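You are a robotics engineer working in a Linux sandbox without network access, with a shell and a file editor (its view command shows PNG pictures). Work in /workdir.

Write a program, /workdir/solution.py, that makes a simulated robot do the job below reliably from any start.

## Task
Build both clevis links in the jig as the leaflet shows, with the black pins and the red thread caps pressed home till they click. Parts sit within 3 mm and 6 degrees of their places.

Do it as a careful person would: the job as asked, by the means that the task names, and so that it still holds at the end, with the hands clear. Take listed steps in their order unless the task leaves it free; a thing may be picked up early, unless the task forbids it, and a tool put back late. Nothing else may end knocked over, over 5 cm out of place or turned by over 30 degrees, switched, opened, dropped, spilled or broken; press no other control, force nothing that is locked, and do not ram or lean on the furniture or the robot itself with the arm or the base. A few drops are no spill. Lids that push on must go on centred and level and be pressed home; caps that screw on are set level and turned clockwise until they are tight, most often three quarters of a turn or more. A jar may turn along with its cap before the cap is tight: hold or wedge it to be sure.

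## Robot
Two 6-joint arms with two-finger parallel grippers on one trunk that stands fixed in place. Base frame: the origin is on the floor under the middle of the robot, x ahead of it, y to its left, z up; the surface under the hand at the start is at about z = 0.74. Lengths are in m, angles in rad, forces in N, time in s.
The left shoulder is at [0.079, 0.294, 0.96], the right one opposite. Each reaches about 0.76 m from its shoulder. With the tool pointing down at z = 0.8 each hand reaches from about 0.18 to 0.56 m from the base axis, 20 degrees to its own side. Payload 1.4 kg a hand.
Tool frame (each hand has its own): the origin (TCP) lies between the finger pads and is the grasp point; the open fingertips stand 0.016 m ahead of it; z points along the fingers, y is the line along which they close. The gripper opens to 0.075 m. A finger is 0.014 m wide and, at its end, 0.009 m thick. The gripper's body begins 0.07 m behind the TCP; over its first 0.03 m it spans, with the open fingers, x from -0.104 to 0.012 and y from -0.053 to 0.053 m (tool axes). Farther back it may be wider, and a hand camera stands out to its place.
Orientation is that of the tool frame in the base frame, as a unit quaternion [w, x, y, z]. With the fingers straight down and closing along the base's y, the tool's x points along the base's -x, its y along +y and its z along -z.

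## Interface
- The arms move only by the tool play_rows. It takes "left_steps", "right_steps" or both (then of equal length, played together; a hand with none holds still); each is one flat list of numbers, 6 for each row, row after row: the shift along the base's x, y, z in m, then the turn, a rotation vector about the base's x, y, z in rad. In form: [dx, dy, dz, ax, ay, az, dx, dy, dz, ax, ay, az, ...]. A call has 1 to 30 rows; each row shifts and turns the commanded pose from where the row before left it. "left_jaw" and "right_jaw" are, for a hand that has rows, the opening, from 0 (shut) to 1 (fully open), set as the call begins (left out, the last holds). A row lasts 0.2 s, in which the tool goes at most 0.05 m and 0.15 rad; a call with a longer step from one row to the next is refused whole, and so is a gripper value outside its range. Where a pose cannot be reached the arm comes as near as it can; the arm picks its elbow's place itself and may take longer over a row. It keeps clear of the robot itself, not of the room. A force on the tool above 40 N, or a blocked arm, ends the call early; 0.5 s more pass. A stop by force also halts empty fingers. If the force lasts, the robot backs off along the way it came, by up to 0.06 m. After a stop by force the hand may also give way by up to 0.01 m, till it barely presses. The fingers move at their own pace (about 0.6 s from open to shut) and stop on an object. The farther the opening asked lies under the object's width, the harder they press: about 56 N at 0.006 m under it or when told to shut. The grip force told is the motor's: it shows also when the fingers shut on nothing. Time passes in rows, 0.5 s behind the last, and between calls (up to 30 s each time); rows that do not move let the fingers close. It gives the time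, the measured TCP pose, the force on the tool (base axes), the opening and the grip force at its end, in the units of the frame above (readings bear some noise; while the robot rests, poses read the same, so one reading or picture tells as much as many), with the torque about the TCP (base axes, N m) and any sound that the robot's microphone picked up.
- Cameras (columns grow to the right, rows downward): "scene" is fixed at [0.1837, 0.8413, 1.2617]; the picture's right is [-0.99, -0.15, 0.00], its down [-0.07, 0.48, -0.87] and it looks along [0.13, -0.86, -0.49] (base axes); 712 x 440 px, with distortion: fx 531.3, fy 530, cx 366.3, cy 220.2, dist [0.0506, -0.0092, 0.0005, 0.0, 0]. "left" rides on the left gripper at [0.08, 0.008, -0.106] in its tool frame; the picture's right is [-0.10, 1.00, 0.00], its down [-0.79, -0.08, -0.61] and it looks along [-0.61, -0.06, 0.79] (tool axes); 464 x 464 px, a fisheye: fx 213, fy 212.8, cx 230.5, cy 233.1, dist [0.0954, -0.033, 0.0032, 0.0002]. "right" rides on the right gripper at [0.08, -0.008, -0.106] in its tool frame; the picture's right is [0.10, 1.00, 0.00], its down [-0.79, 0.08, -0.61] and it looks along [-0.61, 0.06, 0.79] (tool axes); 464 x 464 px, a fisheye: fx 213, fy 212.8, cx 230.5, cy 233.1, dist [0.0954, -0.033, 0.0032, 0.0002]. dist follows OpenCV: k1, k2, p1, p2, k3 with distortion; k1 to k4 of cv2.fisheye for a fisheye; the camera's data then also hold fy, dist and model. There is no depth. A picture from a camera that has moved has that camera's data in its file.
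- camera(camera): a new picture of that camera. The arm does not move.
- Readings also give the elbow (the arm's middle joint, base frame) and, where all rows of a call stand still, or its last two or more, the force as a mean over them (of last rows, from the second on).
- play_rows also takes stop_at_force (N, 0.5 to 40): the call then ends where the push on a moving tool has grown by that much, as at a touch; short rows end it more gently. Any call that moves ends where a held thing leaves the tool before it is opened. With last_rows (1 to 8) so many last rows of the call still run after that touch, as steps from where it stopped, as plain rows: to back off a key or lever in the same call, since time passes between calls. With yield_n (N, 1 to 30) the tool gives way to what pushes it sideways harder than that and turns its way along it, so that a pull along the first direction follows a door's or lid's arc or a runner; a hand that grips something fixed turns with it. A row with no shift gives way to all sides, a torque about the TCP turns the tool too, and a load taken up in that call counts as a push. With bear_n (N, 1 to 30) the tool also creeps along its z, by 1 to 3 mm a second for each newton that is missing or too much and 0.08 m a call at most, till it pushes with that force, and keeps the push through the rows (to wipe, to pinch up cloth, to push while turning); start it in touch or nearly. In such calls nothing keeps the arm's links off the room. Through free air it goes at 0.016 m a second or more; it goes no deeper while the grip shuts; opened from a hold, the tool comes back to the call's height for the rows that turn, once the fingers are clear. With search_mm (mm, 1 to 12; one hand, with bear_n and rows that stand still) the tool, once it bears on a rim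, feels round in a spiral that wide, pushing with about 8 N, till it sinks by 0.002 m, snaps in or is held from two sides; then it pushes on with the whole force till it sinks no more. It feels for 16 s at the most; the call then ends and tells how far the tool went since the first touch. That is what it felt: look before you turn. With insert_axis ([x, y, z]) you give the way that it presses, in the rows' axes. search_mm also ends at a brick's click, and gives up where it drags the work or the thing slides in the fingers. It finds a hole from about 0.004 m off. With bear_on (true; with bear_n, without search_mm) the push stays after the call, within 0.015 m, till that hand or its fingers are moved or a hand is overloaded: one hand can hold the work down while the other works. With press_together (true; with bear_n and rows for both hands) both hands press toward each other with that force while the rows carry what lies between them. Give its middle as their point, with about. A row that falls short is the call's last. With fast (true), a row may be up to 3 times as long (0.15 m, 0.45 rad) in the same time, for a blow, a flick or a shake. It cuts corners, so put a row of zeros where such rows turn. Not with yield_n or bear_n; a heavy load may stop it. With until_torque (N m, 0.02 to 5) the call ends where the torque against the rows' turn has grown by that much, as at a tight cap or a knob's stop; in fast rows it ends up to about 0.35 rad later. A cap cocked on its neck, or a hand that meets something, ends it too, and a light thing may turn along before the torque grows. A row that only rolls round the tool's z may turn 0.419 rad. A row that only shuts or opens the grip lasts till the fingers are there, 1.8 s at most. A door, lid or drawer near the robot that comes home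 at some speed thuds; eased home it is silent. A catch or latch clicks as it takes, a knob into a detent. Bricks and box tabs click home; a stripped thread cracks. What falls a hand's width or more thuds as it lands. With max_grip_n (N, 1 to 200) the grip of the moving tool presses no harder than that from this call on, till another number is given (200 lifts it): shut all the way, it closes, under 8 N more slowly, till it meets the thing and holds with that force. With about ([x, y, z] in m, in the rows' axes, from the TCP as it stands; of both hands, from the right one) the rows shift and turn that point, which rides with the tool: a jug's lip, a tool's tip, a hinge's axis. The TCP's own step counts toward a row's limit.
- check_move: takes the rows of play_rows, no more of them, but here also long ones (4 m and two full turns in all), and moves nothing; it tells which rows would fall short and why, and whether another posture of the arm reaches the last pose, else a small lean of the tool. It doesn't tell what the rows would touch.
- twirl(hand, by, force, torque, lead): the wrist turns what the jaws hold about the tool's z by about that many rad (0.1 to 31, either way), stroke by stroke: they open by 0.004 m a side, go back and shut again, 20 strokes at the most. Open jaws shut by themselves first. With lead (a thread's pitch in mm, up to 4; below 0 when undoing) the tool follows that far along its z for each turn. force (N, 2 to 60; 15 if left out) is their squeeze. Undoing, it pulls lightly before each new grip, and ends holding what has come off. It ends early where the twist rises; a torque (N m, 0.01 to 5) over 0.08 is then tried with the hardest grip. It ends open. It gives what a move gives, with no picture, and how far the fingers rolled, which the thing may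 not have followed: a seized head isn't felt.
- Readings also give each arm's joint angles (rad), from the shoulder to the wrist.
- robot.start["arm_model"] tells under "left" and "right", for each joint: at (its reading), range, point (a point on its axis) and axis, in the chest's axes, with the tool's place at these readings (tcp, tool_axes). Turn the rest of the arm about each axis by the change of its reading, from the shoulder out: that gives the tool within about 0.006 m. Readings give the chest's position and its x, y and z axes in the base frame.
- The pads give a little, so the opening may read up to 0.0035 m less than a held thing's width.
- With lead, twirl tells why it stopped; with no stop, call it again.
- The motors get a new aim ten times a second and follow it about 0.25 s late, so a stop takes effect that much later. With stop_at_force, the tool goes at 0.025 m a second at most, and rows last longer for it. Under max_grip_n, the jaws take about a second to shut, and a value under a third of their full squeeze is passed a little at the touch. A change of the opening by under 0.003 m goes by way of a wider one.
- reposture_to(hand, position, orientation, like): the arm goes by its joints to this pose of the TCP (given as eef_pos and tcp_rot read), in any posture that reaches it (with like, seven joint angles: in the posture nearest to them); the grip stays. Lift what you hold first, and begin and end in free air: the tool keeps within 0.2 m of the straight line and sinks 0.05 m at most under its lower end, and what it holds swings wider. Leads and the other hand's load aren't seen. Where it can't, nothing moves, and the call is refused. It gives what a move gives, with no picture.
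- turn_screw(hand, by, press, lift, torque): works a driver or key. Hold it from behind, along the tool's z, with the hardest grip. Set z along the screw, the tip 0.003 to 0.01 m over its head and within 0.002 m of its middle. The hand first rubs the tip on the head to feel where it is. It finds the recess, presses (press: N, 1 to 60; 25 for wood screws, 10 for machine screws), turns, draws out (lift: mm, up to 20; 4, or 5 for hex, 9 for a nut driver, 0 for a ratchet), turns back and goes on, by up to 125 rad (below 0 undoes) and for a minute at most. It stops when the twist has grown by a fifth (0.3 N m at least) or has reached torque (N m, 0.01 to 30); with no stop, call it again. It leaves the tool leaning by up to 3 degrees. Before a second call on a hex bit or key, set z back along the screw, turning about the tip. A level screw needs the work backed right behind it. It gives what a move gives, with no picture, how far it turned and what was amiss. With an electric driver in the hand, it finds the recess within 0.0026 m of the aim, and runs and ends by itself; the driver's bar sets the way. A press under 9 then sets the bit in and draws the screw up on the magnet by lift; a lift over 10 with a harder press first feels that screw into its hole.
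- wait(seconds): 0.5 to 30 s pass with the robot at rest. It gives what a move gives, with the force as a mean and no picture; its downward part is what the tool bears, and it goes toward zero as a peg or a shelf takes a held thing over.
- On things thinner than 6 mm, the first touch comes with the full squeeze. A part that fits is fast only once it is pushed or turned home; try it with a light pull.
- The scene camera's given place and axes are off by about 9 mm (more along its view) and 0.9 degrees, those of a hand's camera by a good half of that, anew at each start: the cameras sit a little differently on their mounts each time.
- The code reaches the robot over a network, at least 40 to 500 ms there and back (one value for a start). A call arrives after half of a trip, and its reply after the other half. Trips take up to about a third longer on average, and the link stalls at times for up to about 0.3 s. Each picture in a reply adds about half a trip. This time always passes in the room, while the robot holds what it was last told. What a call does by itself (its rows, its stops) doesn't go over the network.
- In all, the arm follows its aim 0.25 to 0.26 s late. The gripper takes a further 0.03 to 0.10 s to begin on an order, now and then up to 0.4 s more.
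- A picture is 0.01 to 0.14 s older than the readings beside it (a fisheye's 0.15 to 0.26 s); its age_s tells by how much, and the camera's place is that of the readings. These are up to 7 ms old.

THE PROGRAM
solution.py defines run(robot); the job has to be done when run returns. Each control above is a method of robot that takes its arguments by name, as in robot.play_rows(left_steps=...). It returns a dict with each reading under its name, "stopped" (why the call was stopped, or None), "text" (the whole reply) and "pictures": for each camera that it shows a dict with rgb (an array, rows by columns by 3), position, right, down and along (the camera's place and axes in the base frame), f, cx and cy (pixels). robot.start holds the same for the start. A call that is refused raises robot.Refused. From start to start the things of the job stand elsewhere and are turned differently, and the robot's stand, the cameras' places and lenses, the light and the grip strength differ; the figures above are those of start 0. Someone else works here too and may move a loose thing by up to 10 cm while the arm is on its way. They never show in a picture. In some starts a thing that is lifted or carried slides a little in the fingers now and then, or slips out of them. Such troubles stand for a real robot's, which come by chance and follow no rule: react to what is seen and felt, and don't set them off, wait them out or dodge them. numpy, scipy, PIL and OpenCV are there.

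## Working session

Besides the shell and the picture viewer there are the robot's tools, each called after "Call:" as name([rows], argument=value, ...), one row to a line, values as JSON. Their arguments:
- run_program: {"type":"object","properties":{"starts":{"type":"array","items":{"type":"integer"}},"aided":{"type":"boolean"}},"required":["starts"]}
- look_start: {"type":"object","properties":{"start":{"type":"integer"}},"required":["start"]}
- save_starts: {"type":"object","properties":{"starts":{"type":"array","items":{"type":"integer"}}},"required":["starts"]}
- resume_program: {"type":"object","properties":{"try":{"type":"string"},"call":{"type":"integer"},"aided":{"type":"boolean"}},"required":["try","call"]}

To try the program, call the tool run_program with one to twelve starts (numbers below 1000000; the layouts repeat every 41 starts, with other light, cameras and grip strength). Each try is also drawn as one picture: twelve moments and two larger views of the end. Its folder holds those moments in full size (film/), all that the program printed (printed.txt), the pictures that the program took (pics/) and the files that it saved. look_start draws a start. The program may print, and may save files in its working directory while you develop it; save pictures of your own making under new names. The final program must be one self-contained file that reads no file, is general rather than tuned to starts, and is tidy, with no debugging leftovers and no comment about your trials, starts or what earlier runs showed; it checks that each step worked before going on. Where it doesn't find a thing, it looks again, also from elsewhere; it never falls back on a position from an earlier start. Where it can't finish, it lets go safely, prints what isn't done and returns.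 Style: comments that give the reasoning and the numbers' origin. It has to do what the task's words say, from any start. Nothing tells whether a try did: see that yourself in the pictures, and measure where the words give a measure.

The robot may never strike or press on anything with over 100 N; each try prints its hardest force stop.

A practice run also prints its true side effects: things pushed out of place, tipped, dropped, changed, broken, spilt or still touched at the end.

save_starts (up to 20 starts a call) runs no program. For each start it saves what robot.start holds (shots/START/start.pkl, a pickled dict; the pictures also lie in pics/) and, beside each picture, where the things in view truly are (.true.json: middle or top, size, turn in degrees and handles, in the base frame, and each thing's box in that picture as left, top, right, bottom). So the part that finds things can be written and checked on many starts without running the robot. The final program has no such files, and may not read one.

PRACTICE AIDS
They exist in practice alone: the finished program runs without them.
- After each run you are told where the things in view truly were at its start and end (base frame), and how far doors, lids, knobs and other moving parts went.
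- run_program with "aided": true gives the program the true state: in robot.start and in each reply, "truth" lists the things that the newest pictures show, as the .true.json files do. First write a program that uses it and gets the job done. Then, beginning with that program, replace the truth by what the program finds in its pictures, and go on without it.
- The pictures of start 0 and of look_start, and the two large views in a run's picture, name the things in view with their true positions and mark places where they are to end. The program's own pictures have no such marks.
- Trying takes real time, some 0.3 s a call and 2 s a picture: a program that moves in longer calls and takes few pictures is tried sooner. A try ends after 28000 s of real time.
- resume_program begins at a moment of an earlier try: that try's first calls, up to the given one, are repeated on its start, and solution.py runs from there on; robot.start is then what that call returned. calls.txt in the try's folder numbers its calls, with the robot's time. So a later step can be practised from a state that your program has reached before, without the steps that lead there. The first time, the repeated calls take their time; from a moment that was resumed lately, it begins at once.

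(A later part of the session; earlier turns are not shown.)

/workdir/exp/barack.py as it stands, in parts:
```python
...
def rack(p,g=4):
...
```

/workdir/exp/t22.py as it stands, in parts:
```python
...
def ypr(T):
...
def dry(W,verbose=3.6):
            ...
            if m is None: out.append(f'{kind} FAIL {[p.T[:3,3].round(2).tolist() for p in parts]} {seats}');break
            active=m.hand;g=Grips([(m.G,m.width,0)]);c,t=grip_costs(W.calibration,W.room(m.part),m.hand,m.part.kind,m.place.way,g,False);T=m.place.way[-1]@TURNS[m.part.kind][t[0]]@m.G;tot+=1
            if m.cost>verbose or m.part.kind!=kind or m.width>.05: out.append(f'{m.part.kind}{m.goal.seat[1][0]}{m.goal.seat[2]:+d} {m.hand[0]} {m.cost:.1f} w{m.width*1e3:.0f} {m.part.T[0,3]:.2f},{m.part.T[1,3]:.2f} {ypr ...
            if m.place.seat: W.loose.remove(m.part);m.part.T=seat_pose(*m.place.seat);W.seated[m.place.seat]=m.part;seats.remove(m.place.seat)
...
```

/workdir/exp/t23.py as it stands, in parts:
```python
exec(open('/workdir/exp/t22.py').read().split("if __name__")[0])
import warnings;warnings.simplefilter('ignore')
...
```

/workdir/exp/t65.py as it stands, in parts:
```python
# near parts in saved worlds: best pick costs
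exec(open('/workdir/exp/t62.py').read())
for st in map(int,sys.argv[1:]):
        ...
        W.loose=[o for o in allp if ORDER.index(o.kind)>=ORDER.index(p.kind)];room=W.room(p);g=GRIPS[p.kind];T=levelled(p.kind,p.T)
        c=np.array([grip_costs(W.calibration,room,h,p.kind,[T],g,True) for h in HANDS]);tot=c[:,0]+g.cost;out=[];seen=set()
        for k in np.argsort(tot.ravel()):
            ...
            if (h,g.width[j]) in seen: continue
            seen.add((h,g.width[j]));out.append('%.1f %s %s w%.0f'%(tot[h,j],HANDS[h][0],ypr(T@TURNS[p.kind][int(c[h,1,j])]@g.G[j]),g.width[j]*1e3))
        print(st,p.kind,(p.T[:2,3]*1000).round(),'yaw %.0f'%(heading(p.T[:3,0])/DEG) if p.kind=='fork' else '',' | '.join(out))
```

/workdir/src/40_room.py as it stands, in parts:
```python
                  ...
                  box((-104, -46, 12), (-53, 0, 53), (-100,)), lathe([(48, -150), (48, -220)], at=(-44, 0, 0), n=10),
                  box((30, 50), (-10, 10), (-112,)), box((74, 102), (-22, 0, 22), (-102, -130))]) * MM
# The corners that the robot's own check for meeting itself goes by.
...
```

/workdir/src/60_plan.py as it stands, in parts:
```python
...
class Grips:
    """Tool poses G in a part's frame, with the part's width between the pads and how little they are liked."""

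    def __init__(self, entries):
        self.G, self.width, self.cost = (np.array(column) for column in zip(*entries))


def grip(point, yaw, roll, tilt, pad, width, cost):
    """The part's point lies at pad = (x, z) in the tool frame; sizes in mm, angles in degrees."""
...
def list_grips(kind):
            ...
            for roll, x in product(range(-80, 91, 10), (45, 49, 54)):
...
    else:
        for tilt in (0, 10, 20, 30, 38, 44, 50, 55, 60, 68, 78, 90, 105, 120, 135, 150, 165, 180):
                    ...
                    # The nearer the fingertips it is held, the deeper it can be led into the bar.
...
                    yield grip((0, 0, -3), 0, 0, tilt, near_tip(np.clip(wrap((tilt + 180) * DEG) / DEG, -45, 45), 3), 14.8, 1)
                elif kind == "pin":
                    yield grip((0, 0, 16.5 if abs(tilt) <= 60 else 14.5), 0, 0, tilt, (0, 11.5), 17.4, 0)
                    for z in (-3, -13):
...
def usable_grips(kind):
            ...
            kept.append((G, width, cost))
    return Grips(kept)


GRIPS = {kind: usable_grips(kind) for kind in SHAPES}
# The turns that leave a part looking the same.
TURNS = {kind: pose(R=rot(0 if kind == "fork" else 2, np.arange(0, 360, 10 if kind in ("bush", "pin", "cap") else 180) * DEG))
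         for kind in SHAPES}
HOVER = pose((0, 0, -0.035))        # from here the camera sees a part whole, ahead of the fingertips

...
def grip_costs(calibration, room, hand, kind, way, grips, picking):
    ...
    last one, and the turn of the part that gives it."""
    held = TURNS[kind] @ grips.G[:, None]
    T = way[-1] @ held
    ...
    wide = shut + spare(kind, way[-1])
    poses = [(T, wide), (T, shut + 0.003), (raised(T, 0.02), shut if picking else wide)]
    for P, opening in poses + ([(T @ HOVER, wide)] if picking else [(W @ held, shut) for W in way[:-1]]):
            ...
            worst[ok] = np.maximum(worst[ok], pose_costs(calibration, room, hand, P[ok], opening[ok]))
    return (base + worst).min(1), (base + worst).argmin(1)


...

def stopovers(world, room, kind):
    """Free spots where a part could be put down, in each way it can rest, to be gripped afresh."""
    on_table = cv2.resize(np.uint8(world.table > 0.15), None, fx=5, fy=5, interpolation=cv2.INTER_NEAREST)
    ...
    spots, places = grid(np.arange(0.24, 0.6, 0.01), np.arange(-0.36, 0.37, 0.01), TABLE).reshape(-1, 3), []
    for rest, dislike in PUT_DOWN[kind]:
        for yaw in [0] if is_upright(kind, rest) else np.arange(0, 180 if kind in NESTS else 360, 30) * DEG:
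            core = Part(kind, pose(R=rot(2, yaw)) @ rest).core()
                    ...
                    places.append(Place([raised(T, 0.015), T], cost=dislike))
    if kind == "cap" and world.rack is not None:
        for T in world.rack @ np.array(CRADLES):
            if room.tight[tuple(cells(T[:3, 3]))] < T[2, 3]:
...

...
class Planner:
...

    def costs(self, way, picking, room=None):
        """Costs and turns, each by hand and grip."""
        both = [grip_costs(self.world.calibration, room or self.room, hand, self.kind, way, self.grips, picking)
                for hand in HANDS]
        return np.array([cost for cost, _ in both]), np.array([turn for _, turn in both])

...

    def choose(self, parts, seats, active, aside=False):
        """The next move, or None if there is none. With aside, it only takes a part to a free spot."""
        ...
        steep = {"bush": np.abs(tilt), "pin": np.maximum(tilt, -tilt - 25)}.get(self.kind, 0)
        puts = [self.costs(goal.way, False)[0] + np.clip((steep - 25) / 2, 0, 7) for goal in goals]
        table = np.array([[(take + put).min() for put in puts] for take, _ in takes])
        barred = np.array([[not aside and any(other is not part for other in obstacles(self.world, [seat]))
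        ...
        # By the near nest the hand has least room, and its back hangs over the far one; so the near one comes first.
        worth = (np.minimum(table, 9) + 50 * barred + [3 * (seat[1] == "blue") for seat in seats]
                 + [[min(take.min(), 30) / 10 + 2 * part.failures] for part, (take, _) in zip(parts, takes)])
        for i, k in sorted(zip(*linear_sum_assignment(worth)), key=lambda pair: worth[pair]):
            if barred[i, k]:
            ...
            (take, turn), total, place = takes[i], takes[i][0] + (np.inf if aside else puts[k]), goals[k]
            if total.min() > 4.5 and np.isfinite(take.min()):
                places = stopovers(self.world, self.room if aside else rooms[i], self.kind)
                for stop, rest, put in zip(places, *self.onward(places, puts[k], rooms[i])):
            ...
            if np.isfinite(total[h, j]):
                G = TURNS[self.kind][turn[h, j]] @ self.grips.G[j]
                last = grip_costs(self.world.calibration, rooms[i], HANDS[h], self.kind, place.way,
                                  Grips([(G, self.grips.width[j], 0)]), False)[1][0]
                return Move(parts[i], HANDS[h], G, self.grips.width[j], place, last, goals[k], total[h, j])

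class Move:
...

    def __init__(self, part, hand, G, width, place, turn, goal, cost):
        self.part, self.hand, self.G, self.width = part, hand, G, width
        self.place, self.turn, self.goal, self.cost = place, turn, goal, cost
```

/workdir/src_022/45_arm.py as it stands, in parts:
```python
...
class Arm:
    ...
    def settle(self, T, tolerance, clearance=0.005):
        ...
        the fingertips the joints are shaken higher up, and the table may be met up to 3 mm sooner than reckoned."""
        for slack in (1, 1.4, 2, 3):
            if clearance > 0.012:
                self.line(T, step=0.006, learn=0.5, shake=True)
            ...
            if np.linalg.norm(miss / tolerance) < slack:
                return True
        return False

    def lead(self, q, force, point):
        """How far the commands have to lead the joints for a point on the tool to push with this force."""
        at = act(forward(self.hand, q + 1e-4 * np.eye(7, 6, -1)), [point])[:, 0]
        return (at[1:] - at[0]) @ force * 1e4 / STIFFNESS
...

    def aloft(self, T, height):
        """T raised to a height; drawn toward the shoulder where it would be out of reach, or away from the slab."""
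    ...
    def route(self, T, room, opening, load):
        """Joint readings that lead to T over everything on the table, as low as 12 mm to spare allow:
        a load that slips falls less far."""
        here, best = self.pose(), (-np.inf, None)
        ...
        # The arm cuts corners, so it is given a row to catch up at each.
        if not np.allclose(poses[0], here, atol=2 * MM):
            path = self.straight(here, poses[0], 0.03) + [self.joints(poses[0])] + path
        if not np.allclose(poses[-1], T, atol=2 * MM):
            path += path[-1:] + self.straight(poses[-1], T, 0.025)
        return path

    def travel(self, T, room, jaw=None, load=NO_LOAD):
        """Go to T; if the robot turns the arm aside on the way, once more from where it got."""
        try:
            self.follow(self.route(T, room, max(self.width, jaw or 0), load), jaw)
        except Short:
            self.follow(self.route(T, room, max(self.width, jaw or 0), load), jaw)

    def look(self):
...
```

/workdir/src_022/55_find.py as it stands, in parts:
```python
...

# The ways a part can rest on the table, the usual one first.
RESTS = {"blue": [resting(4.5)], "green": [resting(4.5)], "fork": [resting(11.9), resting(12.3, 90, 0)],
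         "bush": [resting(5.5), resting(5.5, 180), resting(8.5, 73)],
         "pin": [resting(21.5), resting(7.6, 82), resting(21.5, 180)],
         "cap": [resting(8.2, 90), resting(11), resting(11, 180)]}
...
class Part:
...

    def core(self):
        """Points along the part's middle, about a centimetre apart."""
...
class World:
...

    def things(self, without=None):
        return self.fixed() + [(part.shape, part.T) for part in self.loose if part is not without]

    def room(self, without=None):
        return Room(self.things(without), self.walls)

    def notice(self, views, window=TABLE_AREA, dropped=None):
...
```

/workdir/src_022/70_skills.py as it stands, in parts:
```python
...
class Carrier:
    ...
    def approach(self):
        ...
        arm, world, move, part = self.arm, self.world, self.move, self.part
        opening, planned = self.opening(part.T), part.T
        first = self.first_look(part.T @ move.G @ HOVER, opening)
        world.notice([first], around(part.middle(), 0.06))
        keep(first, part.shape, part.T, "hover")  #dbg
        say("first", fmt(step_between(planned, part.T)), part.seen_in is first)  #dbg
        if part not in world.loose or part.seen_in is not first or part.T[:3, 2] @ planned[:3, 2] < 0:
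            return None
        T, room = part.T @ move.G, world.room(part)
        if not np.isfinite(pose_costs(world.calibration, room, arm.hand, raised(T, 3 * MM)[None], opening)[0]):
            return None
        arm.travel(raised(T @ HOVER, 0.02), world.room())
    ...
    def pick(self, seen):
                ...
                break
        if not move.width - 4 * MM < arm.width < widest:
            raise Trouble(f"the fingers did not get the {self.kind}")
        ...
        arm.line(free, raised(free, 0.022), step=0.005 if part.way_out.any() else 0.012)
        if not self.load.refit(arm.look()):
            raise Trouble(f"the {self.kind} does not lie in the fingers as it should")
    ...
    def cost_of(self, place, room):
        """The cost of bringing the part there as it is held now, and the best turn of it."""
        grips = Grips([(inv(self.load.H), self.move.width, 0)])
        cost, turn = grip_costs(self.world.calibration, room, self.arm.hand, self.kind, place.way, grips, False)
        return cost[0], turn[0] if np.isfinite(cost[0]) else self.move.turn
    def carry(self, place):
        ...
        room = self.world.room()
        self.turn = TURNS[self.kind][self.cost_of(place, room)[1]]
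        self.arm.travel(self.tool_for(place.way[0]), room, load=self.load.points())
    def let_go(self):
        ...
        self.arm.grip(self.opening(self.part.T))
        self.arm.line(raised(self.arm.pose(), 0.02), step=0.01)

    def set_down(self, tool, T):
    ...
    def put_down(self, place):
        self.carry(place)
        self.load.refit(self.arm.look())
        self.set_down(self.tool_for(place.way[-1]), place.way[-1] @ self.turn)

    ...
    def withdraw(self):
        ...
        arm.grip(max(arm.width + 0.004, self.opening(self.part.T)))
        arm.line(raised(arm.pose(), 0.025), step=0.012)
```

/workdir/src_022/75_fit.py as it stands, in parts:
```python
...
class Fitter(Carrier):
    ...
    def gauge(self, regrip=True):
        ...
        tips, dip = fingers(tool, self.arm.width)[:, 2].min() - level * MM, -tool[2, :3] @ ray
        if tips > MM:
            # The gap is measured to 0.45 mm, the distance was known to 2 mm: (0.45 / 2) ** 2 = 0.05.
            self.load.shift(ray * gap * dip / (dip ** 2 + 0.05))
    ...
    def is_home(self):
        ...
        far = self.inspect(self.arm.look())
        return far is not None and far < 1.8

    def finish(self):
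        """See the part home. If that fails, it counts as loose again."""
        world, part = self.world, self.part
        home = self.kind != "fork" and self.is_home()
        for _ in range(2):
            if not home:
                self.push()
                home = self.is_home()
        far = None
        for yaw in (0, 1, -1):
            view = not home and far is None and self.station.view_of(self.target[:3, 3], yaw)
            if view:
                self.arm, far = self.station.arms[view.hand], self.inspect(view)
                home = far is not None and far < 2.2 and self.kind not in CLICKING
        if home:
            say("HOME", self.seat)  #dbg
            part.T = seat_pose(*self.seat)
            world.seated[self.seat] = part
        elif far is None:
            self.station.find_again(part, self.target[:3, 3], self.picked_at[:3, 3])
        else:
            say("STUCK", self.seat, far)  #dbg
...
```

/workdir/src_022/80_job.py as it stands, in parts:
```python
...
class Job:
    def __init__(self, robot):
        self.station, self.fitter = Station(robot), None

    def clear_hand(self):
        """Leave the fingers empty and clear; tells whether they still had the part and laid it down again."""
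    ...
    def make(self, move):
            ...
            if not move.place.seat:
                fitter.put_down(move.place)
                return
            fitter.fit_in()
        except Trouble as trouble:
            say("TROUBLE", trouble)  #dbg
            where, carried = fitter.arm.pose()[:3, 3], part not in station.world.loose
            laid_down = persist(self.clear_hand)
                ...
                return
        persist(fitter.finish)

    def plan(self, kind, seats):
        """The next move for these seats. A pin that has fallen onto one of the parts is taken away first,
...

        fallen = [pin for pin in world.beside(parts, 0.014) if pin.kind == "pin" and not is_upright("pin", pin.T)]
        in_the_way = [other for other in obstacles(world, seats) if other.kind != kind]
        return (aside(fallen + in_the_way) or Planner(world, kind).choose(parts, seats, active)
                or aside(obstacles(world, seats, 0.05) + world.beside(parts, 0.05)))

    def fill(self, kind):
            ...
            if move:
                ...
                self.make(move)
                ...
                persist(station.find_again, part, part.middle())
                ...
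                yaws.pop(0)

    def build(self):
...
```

```bash
cd /workdir && export OMP_NUM_THREADS=1 && python3 - <<'E'
exec(open('/workdir/exp/sub.py').read())
P='src/60_plan.py'
sub(P,'''    """Tool poses G in a part's frame, with the part's width between the pads and how little they are liked."""

    def __init__(self, entries):
        self.G, self.width, self.cost = (np.array(column) for column in zip(*entries))
''','''    """Tool poses G in a part's frame, with the part's width between the pads and how little they are liked.
    Each may also be had after any of the turns, which leave the part looking the same."""

    def __init__(self, entries, turns):
        self.G, self.width, self.cost = (np.array(column) for column in zip(*entries))
        self.turns = turns
''')
sub(P,'''    return Grips(kept)


GRIPS = {kind: usable_grips(kind) for kind in SHAPES}
# The turns that leave a part looking the same.
TURNS = {kind: pose(R=rot(0 if kind == "fork" else 2, np.arange(0, 360, 10 if kind in ("bush", "pin", "cap") else 180) * DEG))
         for kind in SHAPES}
''','''    angles = np.arange(0, 360, 10 if kind in ("bush", "pin", "cap") else 180) * DEG
    return Grips(kept, pose(R=rot(0 if kind == "fork" else 2, angles)))


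def rough_grips(part):
    """Pinches from any side, the jaws wide enough to come down round the part. It turns as they shut."""
    entries = []
    for point, yaw, tilt, width in product(part.core(), range(-135, 136, 15), (-35, -25, 0, 25, 45), (22, 37, 52, 66)):
        height, off_middle = (point[2] - part.floor()) / MM, np.linalg.norm(point - part.middle()) / MM
        G, width, cost = grip(point / MM, yaw, 0, tilt, near_tip(tilt, min(0.65 * height, 7), 0.8 * height),
                              width, width / 40 + off_middle / 30)
        entries.append((inv(part.T) @ G, width, cost))
    return Grips(entries, np.eye(4)[None])


GRIPS = {kind: usable_grips(kind) for kind in SHAPES}
''')
sub(P,'held = TURNS[kind] @ grips.G[:, None]','held = grips.turns @ grips.G[:, None]')
sub(P,'return (base + worst).min(1), (base + worst).argmin(1)','return (base + worst).min(1), grips.turns[(base + worst).argmin(1)]')
sub(P,'''def stopovers(world, room, kind):
    """Free spots where a part could be put down, in each way it can rest, to be gripped afresh."""''','''def stopovers(world, room, kind, rests=None):
    """Free spots where a part could be put down, in each way it can rest, to be gripped afresh."""''')
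sub(P,'''    for rest, dislike in PUT_DOWN[kind]:
        for yaw in [0] if is_upright(kind, rest) else''','''    for rest, dislike in rests or PUT_DOWN[kind]:
        for yaw in [0] if rests or is_upright(kind, rest) else''')
sub(P,'if kind == "cap" and world.rack is not None:\n        for T in world.rack','if kind == "cap" and world.rack is not None and not rests:\n        for T in world.rack')
sub(P,'''    def costs(self, way, picking, room=None):
        """Costs and turns, each by hand and grip."""
        both = [grip_costs(self.world.calibration, room or self.room, hand, self.kind, way, self.grips, picking)
                for hand in HANDS]
''','''    def costs(self, way, picking, room=None, grips=None):
        """Costs and turns, each by hand and grip."""
        both = [grip_costs(self.world.calibration, room or self.room, hand, self.kind, way, grips or self.grips, picking)
                for hand in HANDS]
''')
sub(P,'''    def choose(self, parts, seats, active, aside=False):''','''    def hindrances(self, part, seat):
        """The loose parts whose going would give the hand much more room at this part or at its seat."""
        way = seat_place(self.world, seat).way

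        def cost(*gone):
            room = self.world.room(part, *gone)
            return self.costs([part.T], True, room)[0].min() + self.costs(way, False, room)[0].min()

        now, spots = cost(), np.vstack([part.core(), way[0][:3, 3]])
        return [other for other in self.world.loose
                if other is not part and other.covers(spots, 0.16) and cost(other) < now - 4]

    def shift(self, part, goal):
        """A move that takes a part which lies badly to a free spot, level and in a rough grip; None if there is none."""
        grips, room = rough_grips(part), self.world.room(part)
        shutting = [room.gap(room.tight, fingers(part.T @ grips.G, share * grips.width)) for share in (0.1, 0.4, 0.7)]
        take = self.costs([part.T], True, self.room, grips)[0] + grips.cost + np.where(np.min(shutting, 0) > 0, 0, np.inf)
        take += min(part.failures, 3) * CHANCE.random(take.shape) / 2
        rest, moves = pose((0, 0, part.T[2, 3] - part.floor()), part.T[:3, :3]), []
        for place in stopovers(self.world, self.room, self.kind, [(rest, 0)]):
            total = take + self.costs(place.way, False, room, grips)[0] + np.linalg.norm(place.way[-1] - part.T)
            h, j = np.unravel_index(total.argmin(), total.shape)
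            moves.append(Move(part, HANDS[h], grips.G[j], grips.width[j], place, np.eye(4), goal, total[h, j], rough=True))
        return min((move for move in moves if move.cost < 8), key=lambda move: move.cost, default=None)

    def choose(self, parts, seats, active, aside=False):''')
sub(P,'''        puts = [self.costs(goal.way, False)[0] + np.clip((steep - 25) / 2, 0, 7) for goal in goals]
''','''        # A fork that is held by its two ends spins in the grip, and cannot be led in between its rails.
        puts = [self.costs(goal.way, False)[0] + np.clip((steep - 25) / 2, 0, 7) + 7 * (self.grips.width > 0.05)
                for goal in goals]
''')
sub(P,'''            if total.min() > 4.5 and np.isfinite(take.min()):
''','''            awkward = take.min() > 6 - 1.5 * parts[i].failures and not parts[i].way_out.any()
            move = awkward and not is_upright(self.kind, parts[i].T) and self.shift(parts[i], goals[k])
            if move:
                return move
            if total.min() > 4.5 and np.isfinite(take.min()):
''')
sub(P,'''                G = TURNS[self.kind][turn[h, j]] @ self.grips.G[j]
                last = grip_costs(self.world.calibration, rooms[i], HANDS[h], self.kind, place.way,
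                                  Grips([(G, self.grips.width[j], 0)]), False)[1][0]
''','''                G = turn[h, j] @ self.grips.G[j]
                last = self.costs(place.way, False, rooms[i], Grips([(G, self.grips.width[j], 0)], self.grips.turns))[1][h, 0]
''')
sub(P,'''    def __init__(self, part, hand, G, width, place, turn, goal, cost):
        self.part, self.hand, self.G, self.width = part, hand, G, width
''','''    def __init__(self, part, hand, G, width, place, turn, goal, cost, rough=False):
        self.part, self.hand, self.G, self.width, self.rough = part, hand, G, width, rough
''')

F='src/55_find.py'
sub(F,'''    def core(self):''','''    def floor(self):
        return act(self.T, np.vstack(self.shape.corners))[:, 2].min()

    def core(self):''')
sub(F,'''    def things(self, without=None):
        return self.fixed() + [(part.shape, part.T) for part in self.loose if part is not without]

    def room(self, without=None):
        return Room(self.things(without), self.walls)
''','''    def fallen_on(self, parts):
        """The pins that have toppled onto these parts, or against them."""
        return [pin for pin in self.beside(parts, 0.014) if pin.kind == "pin" and not is_upright("pin", pin.T)]

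    def things(self, *without):
        return self.fixed() + [(part.shape, part.T) for part in self.loose if part not in without]

    def room(self, *without):
        return Room(self.things(*without), self.walls)
''')
sub(F,'"pin": [resting(21.5), resting(7.6, 82), resting(21.5, 180)],','"pin": [resting(21.5), resting(7.6, 82), resting(12, 67), resting(21.5, 180)],')
sub(F,'# The ways a part can rest on the table, the usual one first.','# The ways a part can rest on the table, the usual one first. A pin may also lean with its head on a ledge.')

S='src/70_skills.py'
sub(S,'''        opening, planned = self.opening(part.T), part.T
''','''        opening, planned, fallen = self.opening(part.T), part.T, len(world.fallen_on([part]))
''')
sub(S,'world.notice([first], around(part.middle(), 0.06))','world.notice([first], around(part.middle(), 0.09 if self.kind in NESTS else 0.06))')
sub(S,'''        if part not in world.loose or part.seen_in is not first or part.T[:3, 2] @ planned[:3, 2] < 0:
            return None
''','''        if part not in world.loose or part.seen_in is not first or part.T[:3, 2] @ planned[:3, 2] < 0:
            return None
        if len(world.fallen_on([part])) > fallen:
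            return None
''')
sub(S,'if not move.width - 4 * MM < arm.width < widest:','if not (5 * MM if move.rough else move.width - 4 * MM) < arm.width < widest:')
sub(S,'if not self.load.refit(arm.look()):','if not move.rough and not self.load.refit(arm.look()):')
sub(S,'''        grips = Grips([(inv(self.load.H), self.move.width, 0)])
''','''        grips = Grips([(inv(self.load.H), self.move.width, 0)], GRIPS[self.kind].turns[:1 if self.move.rough else None])
''')
sub(S,'self.turn = TURNS[self.kind][self.cost_of(place, room)[1]]','self.turn = self.cost_of(place, room)[1]')
sub(S,'''        self.arm.line(raised(self.arm.pose(), 0.02), step=0.01)
''','''        self.arm.rise(0.02)
''')
sub(S,'''        arm.line(raised(arm.pose(), 0.025), step=0.012)''','''        arm.rise(0.025)''')
sub(S,'''        self.load.refit(self.arm.look())
        self.set_down(''','''        if not self.move.rough:
            self.load.refit(self.arm.look())
        self.set_down(''')

A='src/45_arm.py'
sub(A,'''        for slack in (1, 1.4, 2, 3):
            if clearance''','''        droop = self.droop.copy()
        for slack in (1, 1.4, 2, 3):
            if clearance''')
sub(A,'''                return True
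        return False
''','''                return True
            if slack > 1 and np.linalg.norm(miss) > 6:
                break
        self.droop = droop      # something holds the fingers back, so what they missed was no droop
        return False
''')
sub(A,'''    def aloft(self, T, height):''','''    def rise(self, height):
        with suppress(Short):       # the slab may be in the way; the next route leads round it
            self.line(raised(self.pose(), height), step=0.011)

    def to_robot(self, q):
        return gap_to_robot(self.hand, self.calibration.tool(self.hand, q), q, self.width)

    def climb(self, low, high):
        """The poses between a low one and one aloft: none, or a detour round the slab's edge."""
        def least_gap(corners):
            poses = [low, *corners, high]
            return self.to_robot(np.array([q for A, B in zip(poses, poses[1:]) for q in self.straight(A, B, 0.006)])).min()

        enough = min(self.to_robot(self.joints(np.array([low, high]))).min(), 0) - MM
        detours = [[]] + [[pose((away, 0, up * away)) @ low, pose((away, 0, 0)) @ high]
                          for away in (0.01, 0.02, 0.04, 0.06) for up in (1, 0)]
        return next((corners for corners in detours if least_gap(corners) > enough), [])

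    def aloft(self, T, height):''')
sub(A,'''        """Joint readings that lead to T over everything on the table, as low as 12 mm to spare allow:
        a load that slips falls less far."""''','''        """Joint readings that lead up, and from there to T over everything on the table, as low as 12 mm
        to spare allow: a load that slips falls less far."""''')
sub(A,'''        if not np.allclose(poses[0], here, atol=2 * MM):
            path = self.straight(here, poses[0], 0.03) + [self.joints(poses[0])] + path
        if not np.allclose(poses[-1], T, atol=2 * MM):
            path += path[-1:] + self.straight(poses[-1], T, 0.025)
        return path

    def travel(self, T, room, jaw=None, load=NO_LOAD):
        """Go to T; if the robot turns the arm aside on the way, once more from where it got."""
        try:
            self.follow(self.route(T, room, max(self.width, jaw or 0), load), jaw)
        except Short:
            self.follow(self.route(T, room, max(self.width, jaw or 0), load), jaw)
''','''        up, ups, downs = [], [here, *self.climb(here, poses[0]), poses[0]], [T, *self.climb(T, poses[-1]), poses[-1]][::-1]
        if not np.allclose(poses[0], here, atol=2 * MM):
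            for A, B in zip(ups, ups[1:]):
                up += self.straight(A, B, 0.03) + [self.joints(B)]
        if not np.allclose(poses[-1], T, atol=2 * MM):
            for A, B in zip(downs, downs[1:]):
                path += path[-1:] + self.straight(A, B, 0.025)
        return up, path

    def travel(self, T, room, jaw=None, load=NO_LOAD):
        """Go to T. If the robot turns the arm aside on the way, back away from the robot and try once more."""
        for last in (False, True):
            up, onward = self.route(T, room, max(self.width, jaw or 0), load)
            try:
                if up and self.to_robot(self.q) < 0.02:
                    # Rows are steps, so after a rise that falls short the rest would sweep over the table.
                    self.follow(up)
                    up = []
                return self.follow(up + onward, jaw)
            except Short:
                if self.to_robot(self.q) < 0.02:
                    self.line(pose((0.03, 0, 0.004)) @ self.pose(), step=0.01)
                if last:
                    raise
''')

T='src/75_fit.py'
sub(T,'''        if tips > MM:
            # The gap''','''        if tips > MM and abs(gap) < 8 * MM:
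            # The gap''')
sub(T,'''        return far is not None and far < 1.8

    def finish(self):
        """See the part home. If that fails, it counts as loose again."""
        world, part = self.world, self.part
        home = self.kind != "fork" and self.is_home()
        for _ in range(2):
            if not home:
                self.push()
                home = self.is_home()
        far = None
        for yaw in (0, 1, -1):
            view = not home and far is None and self.station.view_of(self.target[:3, 3], yaw)
            if view:
                self.arm, far = self.station.arms[view.hand], self.inspect(view)
                home = far is not None and far < 2.2 and self.kind not in CLICKING
        if home:
''','''        return far is not None and far < 1.8

    def review(self):
        """How far out of its seat the part lies, seen afresh from wherever it shows; None if it is not there."""
        for yaw in (0, 1, -1):
            view = self.station.view_of((self.world.calibration.jig() @ seat_pose(*self.seat))[:3, 3], yaw)
            if view:
                self.arm, far = self.station.arms[view.hand], self.inspect(view)
                if far is not None:
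                    return far

    def finish(self):
        """See the part home. If that fails, it counts as loose again."""
        world, part = self.world, self.part
        home = self.kind != "fork" and self.is_home()
        for _ in range(2):
            if not home:
                self.push()
                home = self.is_home()
        far = None if home else self.review()
        # A bush's height shows only to some 3 mm, but it is either down or up on the bar's rim.
        if home or far is not None and self.kind not in CLICKING and far < (MOUTH["bush"] / 2 if self.kind == "bush" else 2.2):
''')

J='src/80_job.py'
sub(J,'''        self.station, self.fitter = Station(robot), None
''','''        self.station, self.fitter = Station(robot), None
        self.tried = {}         # for each seat, the fitter that last left a part there
''')
sub(J,'''                fitter.put_down(move.place)
                return
''','''                fitter.put_down(move.place)
                if move.rough:
                    part.failures = -1
                    station.find_again(part, part.middle())
                return
''')
sub(J,'''        persist(fitter.finish)

''','''        self.tried[move.goal.seat] = fitter
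        persist(fitter.finish)

    def found_in(self, seat):
        """Whether a part that was lost sight of lies in its seat after all; it is then seen home."""
        fitter = self.tried.pop(seat, None)
        if not fitter or fitter.review() is None:
            return False
        fitter.part = Part(fitter.kind, fitter.part.T)
        self.station.sounds.clear()
        fitter.finish()
        return True

''')
sub(J,'''        fallen = [pin for pin in world.beside(parts, 0.014) if pin.kind == "pin" and not is_upright("pin", pin.T)]
        in_the_way = [other for other in obstacles(world, seats) if other.kind != kind]
        return (aside(fallen + in_the_way) or Planner(world, kind).choose(parts, seats, active)
                or aside(obstacles(world, seats, 0.05) + world.beside(parts, 0.05)))
''','''        planner = Planner(world, kind)
        in_the_way = [other for other in obstacles(world, seats) if other.kind != kind]
        move = aside(world.fallen_on(parts) + in_the_way) or planner.choose(parts, seats, active)
        if move and (move.cost < 8 or move.part.kind != kind):
            return move
        pairs = [(move.part, move.goal.seat)] if move else zip(parts, seats)
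        return (aside(other for pair in pairs for other in planner.hindrances(*pair)) or move
                or aside(obstacles(world, seats, 0.05) + world.beside(parts, 0.05)))
''')
sub(J,'''            if not doubtful and not persist(station.search_table, kind, yaws[0]):
                yaws.pop(0)
''','''            if doubtful or not world.parts(kind) and any(persist(self.found_in, seat) for seat in seats):
                continue
            if not persist(station.search_table, kind, yaws[0]):
                yaws.pop(0)
''')
sub(J,'''"direct" if move.place.seat else "via %s"''','''"ROUGH" * move.rough, "direct" if move.place.seat else "via %s"''')
for f in ('exp/t62.py',):
    s=open(f).read().replace('TURNS[kind]','g.turns');open(f,'w').write(s)
s=open('exp/t22.py').read().replace('g=Grips([(m.G,m.width,0)]);c,t=grip_costs(W.calibration,W.room(m.part),m.hand,m.part.kind,m.place.way,g,False);T=m.place.way[-1]@TURNS[m.part.kind][t[0]]@m.G','T=m.place.way[-1]@m.turn@m.G').replace("or m.width>.05:","or m.width>.05 or m.rough or verbose and m.part.kind=='fork' and m.width<.02:").replace("{m.hand[0]} {m.cost","{m.hand[0]}{\" ROUGH\"*m.rough} {m.cost");open('exp/t22.py','w').write(s)
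for f,a,b in (('exp/t65.py','TURNS[p.kind][int(c[h,1,j])]','cc[h][1][j]'),('exp/t43.py','TURNS[p.kind][int(c[h,1,j])]','cc[h][1][j]')):
    s=open(f).read().replace(a,b).replace('c=np.array([grip_costs','cc=([grip_costs').replace('tot=c[:,0]+g.cost','tot=np.array([x[0] for x in cc])+g.cost');open(f,'w').write(s)
E
grep -n TURNS src/* exp/mock.py; python3 exp/t40.py 22 66 51 41 2>&1 | tail -3; cp exp/world_66.pkl exp/world_25.pkl; cp exp/world_51.pkl exp/world_10.pkl; (python3 exp/t22.py 14 38 25 10 0 > /tmp/a.txt 2>&1 & python3 exp/t22.py 11 18 27 34 12 > /tmp/b.txt 2>&1; wait; cat /tmp/a.txt /tmp/b.txt)
```

```text
66 True 17 []
51 True 18 []
41 True 18 [('pin', array([588., -56., 747.]), 79), ('pin', array([ 598., -206.,  748.]), 80)]
load 1.6693811416625977 {'blue': 563, 'green': 558, 'bush': 52, 'fork': 789, 'pin': 69, 'cap': 414}
14 jig [0.24 0.05] 21 moves 24s
    greeng+0 l 5.1 w18 0.46,0.06 -100/0/0>-90/0/0 via 0.43,0.03,0.744
    forkg+1 l 2.8 w12 0.28,0.36 55/20/1>90/20/0
    forkg-1 l ROUGH 4.0 w66 0.19,0.31 -15/0/-25>-15/0/-25 via 0.38,0.22,0.752
    forkg-1 l 5.3 w24 0.38,0.22 -60/1/0>-120/0/0 via 0.38,0.22,0.752
    forkg-1 l 3.3 w12 0.38,0.22 60/-20/0>-90/-20/0
38 jig [0.24 0.05] 20 moves 22s
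    greeng+0 l 5.0 w18 0.50,0.28 66/1/0>-60/0/0 via 0.49,0.19,0.744
    forkg+1 l 2.7 w12 0.26,0.24 90/20/0>90/20/0
    forkg-1 l 15.5 w70 0.18,0.27 12/0/-34>-90/0/-35 via 0.38,0.22,0.752
    forkg-1 l 2.1 w12 0.38,0.22 0/-20/0>-90/-20/0
    capg+1 l 3.8 w16 0.39,-0.17 -3/-10/12>-90/-20/12
25 jig [0.24 0.05] 19 moves 19s
    greeng+0 l 5.3 w18 0.40,0.37 15/2/1>-60/0/0 via 0.46,0.28,0.744
    pinb+1 r 4.0 w17 0.22,-0.10 -60/0/0>110/0/0 via 0.45,0.00,0.761
    forkg-1 l 2.8 w12 0.41,0.17 62/-22/10>-90/-20/10
    forkg+1 l 4.1 w12 0.17,0.30 71/19/0>90/20/0
10 jig [0.39 0.05] 18 moves 38s
    greeng+0 l 5.3 w25 0.67,0.04 -63/6/44>-65/7/45
    bush FAIL [[0.74, -0.16, 0.75]] [('bush', 'blue', 1)]
    capb+1 l 4.0 w16 0.50,-0.13 6/0/46>-90/0/46
    capg+1 r 6.7 w16 0.50,-0.17 6/0/0>-90/0/0 via 0.38,-0.22,0.748
0 jig [0.24 0.1 ] 17 moves 9s
    greeng+0 l 3.8 w25 0.43,0.27 80/-1/-35>-55/0/-35
    forkg-1 l 2.5 w12 0.52,0.19 98/-20/0>-90/-20/0
    forkg+1 l 2.3 w12 0.24,0.33 87/20/10>90/20/10
load 1.6108489036560059 {'blue': 563, 'green': 558, 'bush': 52, 'fork': 789, 'pin': 69, 'cap': 414}
11 jig [0.24 0.05] 18 moves 11s
    greeng+0 r 4.1 w25 0.49,0.10 -73/-1/-35>-65/0/-35
    forkg-1 l 2.9 w12 0.49,0.21 61/-20/10>-90/-20/10
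    forkg+1 l 2.9 w12 0.21,0.27 89/21/0>90/20/0
18 jig [0.29 0.1 ] 19 moves 15s
    forkg-1 l 0.8 w12 0.31,0.35 103/0/0>-90/0/0
    forkb-1 l 4.0 w12 0.21,0.34 108/21/30>-90/20/30
    pinb-1 r 5.2 w17 0.64,-0.15 10/0/38>10/0/38 via 0.42,0.00,0.761
27 jig [0.24 0.1 ] 18 moves 10s
    forkg-1 l 2.4 w12 0.35,0.35 81/-20/1>-90/-20/0
    forkg+1 l 3.8 w12 0.20,0.28 100/20/20>90/20/20
34 jig [ 0.29 -0.  ] 18 moves 41s
    forkb-1 l 2.7 w12 0.21,0.24 99/20/20>-90/20/20
    capg+1 l 3.7 w16 0.44,-0.18 1/-10/30>-90/-10/30
    capb+1 l 4.6 w16 0.44,-0.22 180/10/-30>90/0/-30
12 jig [ 0.29 -0.05] 22 moves 85s
    bushb+1 r 10.8 w20 0.19,-0.13 -20/0/-10>90/0/-10
    ping+1 r 9.7 w17 0.51,-0.35 5/-10/-2>60/0/8 via 0.42,0.00,0.748
    ping+1 r 5.2 w17 0.68,-0.19 10/0/38>30/0/38 via 0.37,0.22,0.761
    pinb+1 l 5.3 w17 0.42,0.00 -120/0/4>30/0/4 via 0.37,0.22,0.748
    capb+1 l 5.3 w16 0.41,-0.22 -179/10/-30>90/0/-30
    capg+1 r 6.2 w16 0.41,-0.30 0/0/0>-90/0/0 via 0.34,-0.24,0.748
```

```bash
cd /workdir && export OMP_NUM_THREADS=1 && python3 - <<'E'
exec(open('/workdir/exp/t62.py').read())
def world(st,kinds):
    W=pickle.load(open(f'/workdir/exp/world_{st}.pkl','rb'));W.loose=[Part(p.kind,p.T) for p in W.loose if p.kind in kinds];return W
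W=world(10,('bush','pin','cap','fork'));p=max(W.parts('bush'),key=lambda p:p.T[0,3]);print([(o.kind,o.T[:3,3].round(3)) for o in W.loose if o.covers(p.middle(),.2)]);p.T=levelled('bush',p.T)
P=Planner(W,'bush');print([(o.kind,o.T[:3,3]) for o in P.hindrances(p,('bush','blue',1))])
for o in W.beside([p],.2): print(o.kind,o.T[:3,3],P.costs([p.T],True,W.room(p,o))[0].min(),Planner(W,o.kind).costs([levelled(o.kind,o.T)],True,W.room(o))[0].min())
W=world(12,('bush','pin','cap','fork'));p=min(W.parts('bush'),key=lambda p:p.T[0,3]);near_miss(W,W.room(p),'bush',[levelled('bush',p.T)],True,5)
W=world(38,('pin','cap','fork'));p=min(W.parts('fork'),key=lambda p:p.T[0,3]);W.loose=[o for o in W.loose if o.kind!='fork' or o is p]
m=Planner(W,'fork').shift(p,None);print(m and (m.cost,m.width,ypr(p.T@m.G)))
E
```

```text
[('bush', array([ 0.74, -0.16,  0.75])), ('pin', array([ 0.63, -0.11,  0.76]))]
[]
pin [ 0.63 -0.11  0.76] inf 0.43846651336251913
left slack elbow robot tight wide
   10/0/-10 w20 lean 10 [ 47.  148.2   9.3   0.2  50. ] [3 0 0 1 0] [-2.3 -0.  17.4]
   20/0/-10 w20 lean 10 [ 55.6 137.2   8.2   0.2  46.6] [3 0 0 1 0] [-2.3  0.  17.4]
   -30/0/-10 w20 lean 10 [ 10.8 195.8   9.6   0.2  55.4] [3 0 0 0 0] [-2.3  0.  17.4]
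   30/0/-10 w20 lean 10 [ 43.8 126.9   7.2   0.2  46.6] [0 0 0 1 0] [-2.3 -0.  17.4]
   40/0/-10 w20 lean 10 [ 25.6 117.3   4.7   0.2  46.6] [0 0 0 1 0] [-2.3  0.  17.4]
right slack elbow robot tight wide
   10/0/-10 w20 lean 10 [78.2 47.8 10.9  0.2 50. ] [0 0 0 1 0] [-2.3 -0.  17.4]
   20/0/-10 w20 lean 10 [80.3 51.  10.9  0.2 46.6] [3 0 0 1 0] [-2.3  0.  17.4]
   -30/0/-10 w20 lean 10 [59.3 28.9  5.7  0.2 55.4] [0 0 0 0 0] [-2.3  0.  17.4]
   30/0/-10 w20 lean 10 [78.7 53.3  6.3  0.2 46.6] [3 0 0 1 0] [-2.3 -0.  17.4]
   -20/0/-10 w20 lean 10 [64.8 34.4 10.6  0.2 55.3] [0 0 0 0 0] [-2.3 -0.  17.4]
None
```

```bash
cd /workdir && export OMP_NUM_THREADS=1 && python3 - <<'E'
exec(open('/workdir/exp/t62.py').read())
def world(st,kinds):
    W=pickle.load(open(f'/workdir/exp/world_{st}.pkl','rb'));W.loose=[Part(p.kind,p.T) for p in W.loose if p.kind in kinds];return W
W=world(10,('bush',));p=max(W.parts('bush'),key=lambda p:p.T[0,3]);p.T=levelled('bush',p.T);print(W.rack[:3,3],heading(W.rack[:3,0]))
near_miss(W,W.room(p),'bush',[p.T],True,8)
W=world(38,('pin','cap','fork'));p=min(W.parts('fork'),key=lambda p:p.T[0,3]);W.loose=[o for o in W.loose if o.kind!='fork' or o is p]
g=rough_grips(p);GRIPS['fork']=g;near_miss(W,W.room(),'fork',[p.T],True,6)
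E
```

```text
[ 0.5  -0.19  0.74] 0.10581769187096235
left slack elbow robot tight wide
   -30/0/68 w15 lean 68 [-78.5 250.7 362.5  -8.7 -72.8] [0 0 3 0 0] [-7.2  0.  13.3]
   -40/0/68 w15 lean 68 [-79.1 250.7 374.2  -8.7 -52.7] [0 0 0 0 0] [-7.2  0.  13.3]
   -30/0/68 w20 lean 68 [-80.7 250.7 363.8   2.2 -59.3] [0 0 3 0 3] [ 4.5  0.  13.6]
   -40/0/68 w20 lean 68 [-81.3 250.7 375.1   2.2 -41.8] [0 0 0 0 0] [ 4.5  0.  13.6]
   -20/0/68 w15 lean 68 [-83.1 250.7 347.4  -8.7 -72.8] [0 0 3 0 0] [-7.2 -0.  13.3]
   -50/0/68 w15 lean 68 [-84.9 250.7 384.8  -8.7 -52.7] [0 0 0 0 0] [-7.2 -0.  13.3]
   -20/0/68 w20 lean 68 [-85.2 250.7 349.1   2.2 -61.9] [0 0 3 0 0] [ 4.5  0.  13.6]
   -50/0/68 w20 lean 68 [-87.  250.7 385.4   2.2 -41.8] [0 0 0 0 0] [ 4.5 -0.  13.6]
right slack elbow robot tight wide
   40/0/50 w20 lean 50 [  5.  188.4 414.9   2.2  -7.2] [2 3 3 0 0] [ 3.7  0.  14.9]
   30/0/50 w20 lean 50 [ 28.2 172.6 398.1   2.2  -7.3] [0 3 3 0 0] [ 3.7  0.  14.9]
   -10/0/50 w20 lean 50 [ 21.8 177.6 380.4   2.2  -7.4] [0 3 3 0 0] [ 3.7 -0.  14.9]
   50/0/55 w20 lean 55 [ -6.5 195.8 434.5   2.1  -7.8] [0 3 3 0 0] [ 3.9  0.  14.6]
   10/0/44 w20 lean 44 [ -3.5 188.6 385.9   2.4  -9.4] [2 3 3 0 0] [ 3.3  0.  15.3]
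   20/0/44 w20 lean 44 [-10.7 190.7 391.5   2.4  -9.3] [2 3 3 0 0] [ 3.3  0.  15.3]
   50/0/60 w20 lean 60 [ 23.6 179.9 433.4   2.1 -21. ] [0 3 3 0 0] [ 4.2 -0.  14.2]
   0/0/44 w20 lean 44 [-20.7 193.5 385.9   2.4  -9.3] [2 3 3 0 0] [ 3.3 -0.  15.3]
left slack elbow robot tight wide
   -15/0/-35 w66 lean 35 [58.9 49.3  2.7 -1.6  9.1] [3 2 2 0 0] [-7.7 -8.9 10.6]
   -30/0/-25 w52 lean 25 [62.5 32.1 -5.2  4.2 28. ] [0 0 2 0 0] [-8.4 -7.5  7.6]
   -30/0/-35 w66 lean 35 [60.5 47.4 -5.5 -1.9  9.1] [3 2 2 0 0] [-9.5 -7.5  9.4]
   -30/0/-25 w66 lean 25 [64.9 34.5 -6.6  4.2 28. ] [0 0 2 0 0] [-2.4 -0.  10.4]
   -30/0/-35 w66 lean 35 [62.  44.9 -7.2  0.4  9.1] [3 2 2 0 0] [-15.  -14.9   5.6]
   -30/0/-25 w66 lean 25 [62.5 32.1 -8.7  4.2 28. ] [0 0 2 0 0] [-8.4 -7.5  7.6]
right slack elbow robot tight wide
   -45/0/-35 w52 lean 35 [ -2.3 171.3 -14.7  -3.7   9.1] [0 3 0 0 0] [-4.1 -0.  13.2]
   -45/0/-25 w52 lean 25 [ -2.7 187.6 -17.4   4.2  28. ] [0 3 0 0 0] [-2.4 -0.  10.4]
   -45/0/-35 w52 lean 35 [ -4.8 187.3 -19.1  -1.9   9.1] [0 3 0 0 0] [-17.8 -10.9   3.6]
   -45/0/-25 w52 lean 25 [ -3.8 197.9 -19.6   4.2  28. ] [0 3 0 0 0] [-10.   -5.5   6.9]
   -45/0/-35 w66 lean 35 [ -4.8 187.3 -21.8  -1.9   9.1] [0 3 2 0 0] [-17.8 -10.9   3.6]
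   -45/0/-25 w52 lean 25 [ -4.9 210.7 -21.9   4.2  28. ] [0 3 0 0 0] [-17.5 -10.9   3.3]
```

```bash
cd /workdir && export OMP_NUM_THREADS=1 && python3 - <<'E'
exec(open('/workdir/exp/sub.py').read())
P='src/60_plan.py'
sub('src/40_room.py','box((30, 50), (-10, 10), (-112,)), box((74, 102), (-22, 0, 22), (-102, -130))]) * MM','box((30, 50), (-10, 10), (-112,)), box((72, 104), (-20, 0, 20), (-116,)),\n                  box((88,), (-20, 0, 20), (-100, -132))]) * MM')
sub(P,'(raised(T, 0.02), shut if picking else wide)]','(raised(T, 0.02), shut + 0.003 if picking else wide)]')
sub(P,'range(-135, 136, 15), (-35, -25, 0, 25, 45), (22, 37, 52, 66))','range(-130, 131, 10), (-35, -28, -15, 0, 25, 45), (22, 37, 52, 66))')
sub(P,'''                    yield grip((0, 0, 4.8), 0, 0, tilt, near_tip(tilt, 4.2, 9) if -45 < tilt <= 20 else (0, 11.8), 20, 0)
''','''                    yield grip((0, 0, 4.8), 0, 0, tilt, near_tip(tilt, 4.2, 9) if -45 < tilt <= 20 else (0, 11.8), 20, 0)
                    if -45 < tilt < 0:
                        yield grip((0, 0, 4.8), 0, 0, tilt, near_tip(tilt, 2.7), 20, 1.5)
''')
sub(P,'''                yield grip((x, 0, 0), yaw, roll, tilt, near_tip(tilt, 5, 10.5), 11.5, 0.8 + (x - 45) / 40)
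''','''                depth = 3.3 if 25 < abs(roll) < 45 else 5       # rolled, the lower finger nears the table
                yield grip((x, 0, 0), yaw, roll, tilt, near_tip(tilt, depth, 10.5), 11.5, 0.8 + (x - 45) / 40)
''')
sub(P,'''        worth = (np.minimum(table, 9) + 50 * barred + [3 * (seat[1] == "blue") for seat in seats]
                 + [[min(take.min(), 30) / 10 + 2 * part.failures] for part, (take, _) in zip(parts, takes)])
''','''        # Parts that are hard to get at come last, when the others are out of the way.
        far = np.array([seat[1] == "blue" for seat in seats])
        hard = [min(take.min(), 30) / 4 + 2 * part.failures for part, (take, _) in zip(parts, takes)]
        worth = np.minimum(table, 9) + 50 * barred + 3 * far + np.outer(hard, 1 - 0.3 * far)
''')
E
(python3 exp/t22.py 14 38 25 10 > /tmp/a.txt 2>&1 & python3 exp/t22.py 27 12 3 19 > /tmp/b.txt 2>&1; wait; cat /tmp/a.txt /tmp/b.txt)
```

```text
load 2.115567207336426 {'blue': 563, 'green': 558, 'bush': 57, 'fork': 796, 'pin': 69, 'cap': 414}
14 jig [0.24 0.05] 21 moves 30s
    greeng+0 l 5.1 w18 0.46,0.06 -100/0/0>-90/0/0 via 0.43,0.03,0.744
    forkg+1 l 2.8 w12 0.28,0.36 55/20/1>90/20/0
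    forkg-1 l ROUGH 3.9 w66 0.19,0.31 -10/0/-28>-10/0/-28 via 0.38,0.22,0.752
    forkg-1 l 5.3 w24 0.38,0.22 -60/1/0>-120/0/0 via 0.38,0.22,0.752
    forkg-1 l 3.3 w12 0.38,0.22 60/-20/0>-90/-20/0
38 jig [0.24 0.05] 20 moves 32s
    greeng+0 l 5.0 w18 0.50,0.28 66/1/0>-60/0/0 via 0.49,0.19,0.744
    forkg+1 l 2.7 w12 0.26,0.24 90/20/0>90/20/0
    forkg-1 l 15.5 w70 0.18,0.27 12/0/-34>-90/0/-35 via 0.38,0.22,0.752
    forkg-1 l 2.1 w12 0.38,0.22 0/-20/0>-90/-20/0
    capg+1 l 3.8 w16 0.39,-0.17 -3/-10/12>-90/-20/12
25 jig [0.24 0.05] 19 moves 28s
    greeng+0 l 5.3 w18 0.40,0.37 15/2/1>-60/0/0 via 0.46,0.28,0.744
    pinb+1 r 4.0 w17 0.22,-0.10 -60/0/0>110/0/0 via 0.45,0.00,0.761
    forkg-1 l 2.8 w12 0.41,0.17 62/-22/10>-90/-20/10
    forkg+1 l 4.1 w12 0.17,0.30 71/19/0>90/20/0
10 jig [0.39 0.05] 20 moves 59s
    greeng+0 l 5.2 w25 0.67,0.04 -63/6/49>-65/7/50
    bushb+1 r 4.4 w20 0.74,-0.16 40/0/50>40/0/50 via 0.38,0.23,0.745
    capb+1 l 4.0 w16 0.50,-0.13 6/0/46>-90/0/46
    capg+1 r 6.7 w16 0.50,-0.17 6/0/0>-90/0/0 via 0.38,-0.22,0.748
load 2.1863503456115723 {'blue': 563, 'green': 558, 'bush': 57, 'fork': 796, 'pin': 69, 'cap': 414}
27 jig [0.24 0.1 ] 18 moves 11s
    forkg-1 l 2.4 w12 0.35,0.35 81/-20/1>-90/-20/0
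    forkg+1 l 3.8 w12 0.20,0.28 100/20/20>90/20/20
12 jig [ 0.29 -0.05] 21 moves 103s
    bushb-1 r 4.3 w20 0.19,-0.13 -20/0/-10>-70/0/-10
    pinb+1 r 5.2 w17 0.68,-0.19 10/0/38>10/0/38 via 0.42,0.00,0.761
    pinb-1 r 5.7 w17 0.51,-0.35 5/-10/-2>60/0/8 via 0.42,0.00,0.748
    capb+1 l 5.3 w16 0.41,-0.22 -179/10/-30>90/0/-30
    capg+1 r 6.2 w16 0.41,-0.30 0/0/0>-90/0/0 via 0.34,-0.24,0.748
3 jig [0.39 0.05] 21 moves 56s
    forkb+1 l 1.3 w12 0.59,0.21 90/-10/0>90/-10/0
    pinb+1 r 5.9 w17 0.76,-0.22 10/0/55>10/0/55 via 0.38,0.24,0.761
    capg+1 l 3.6 w16 0.50,-0.13 -1/-10/30>-90/0/30
    capb+1 r 6.7 w16 0.50,-0.21 -1/0/0>-60/10/0 via 0.52,-0.02,0.748
19 jig [0.39 0.  ] 23 moves 100s
    ping+1 r 5.4 w17 0.67,-0.03 20/0/44>20/0/44 via 0.38,0.22,0.761
    pinb+1 l 5.2 w17 0.63,0.05 -10/0/38>30/0/38 via 0.38,0.22,0.761
    pinb-1 l 5.7 w17 0.68,0.02 -20/0/50>-20/0/50 via 0.38,-0.22,0.761
    capg+1 r 6.1 w16 0.52,-0.31 -23/0/0>-90/0/0 via 0.38,-0.22,0.748
    capb+1 r 6.8 w16 0.55,-0.23 -24/0/0>-90/0/0 via 0.38,-0.22,0.748
```

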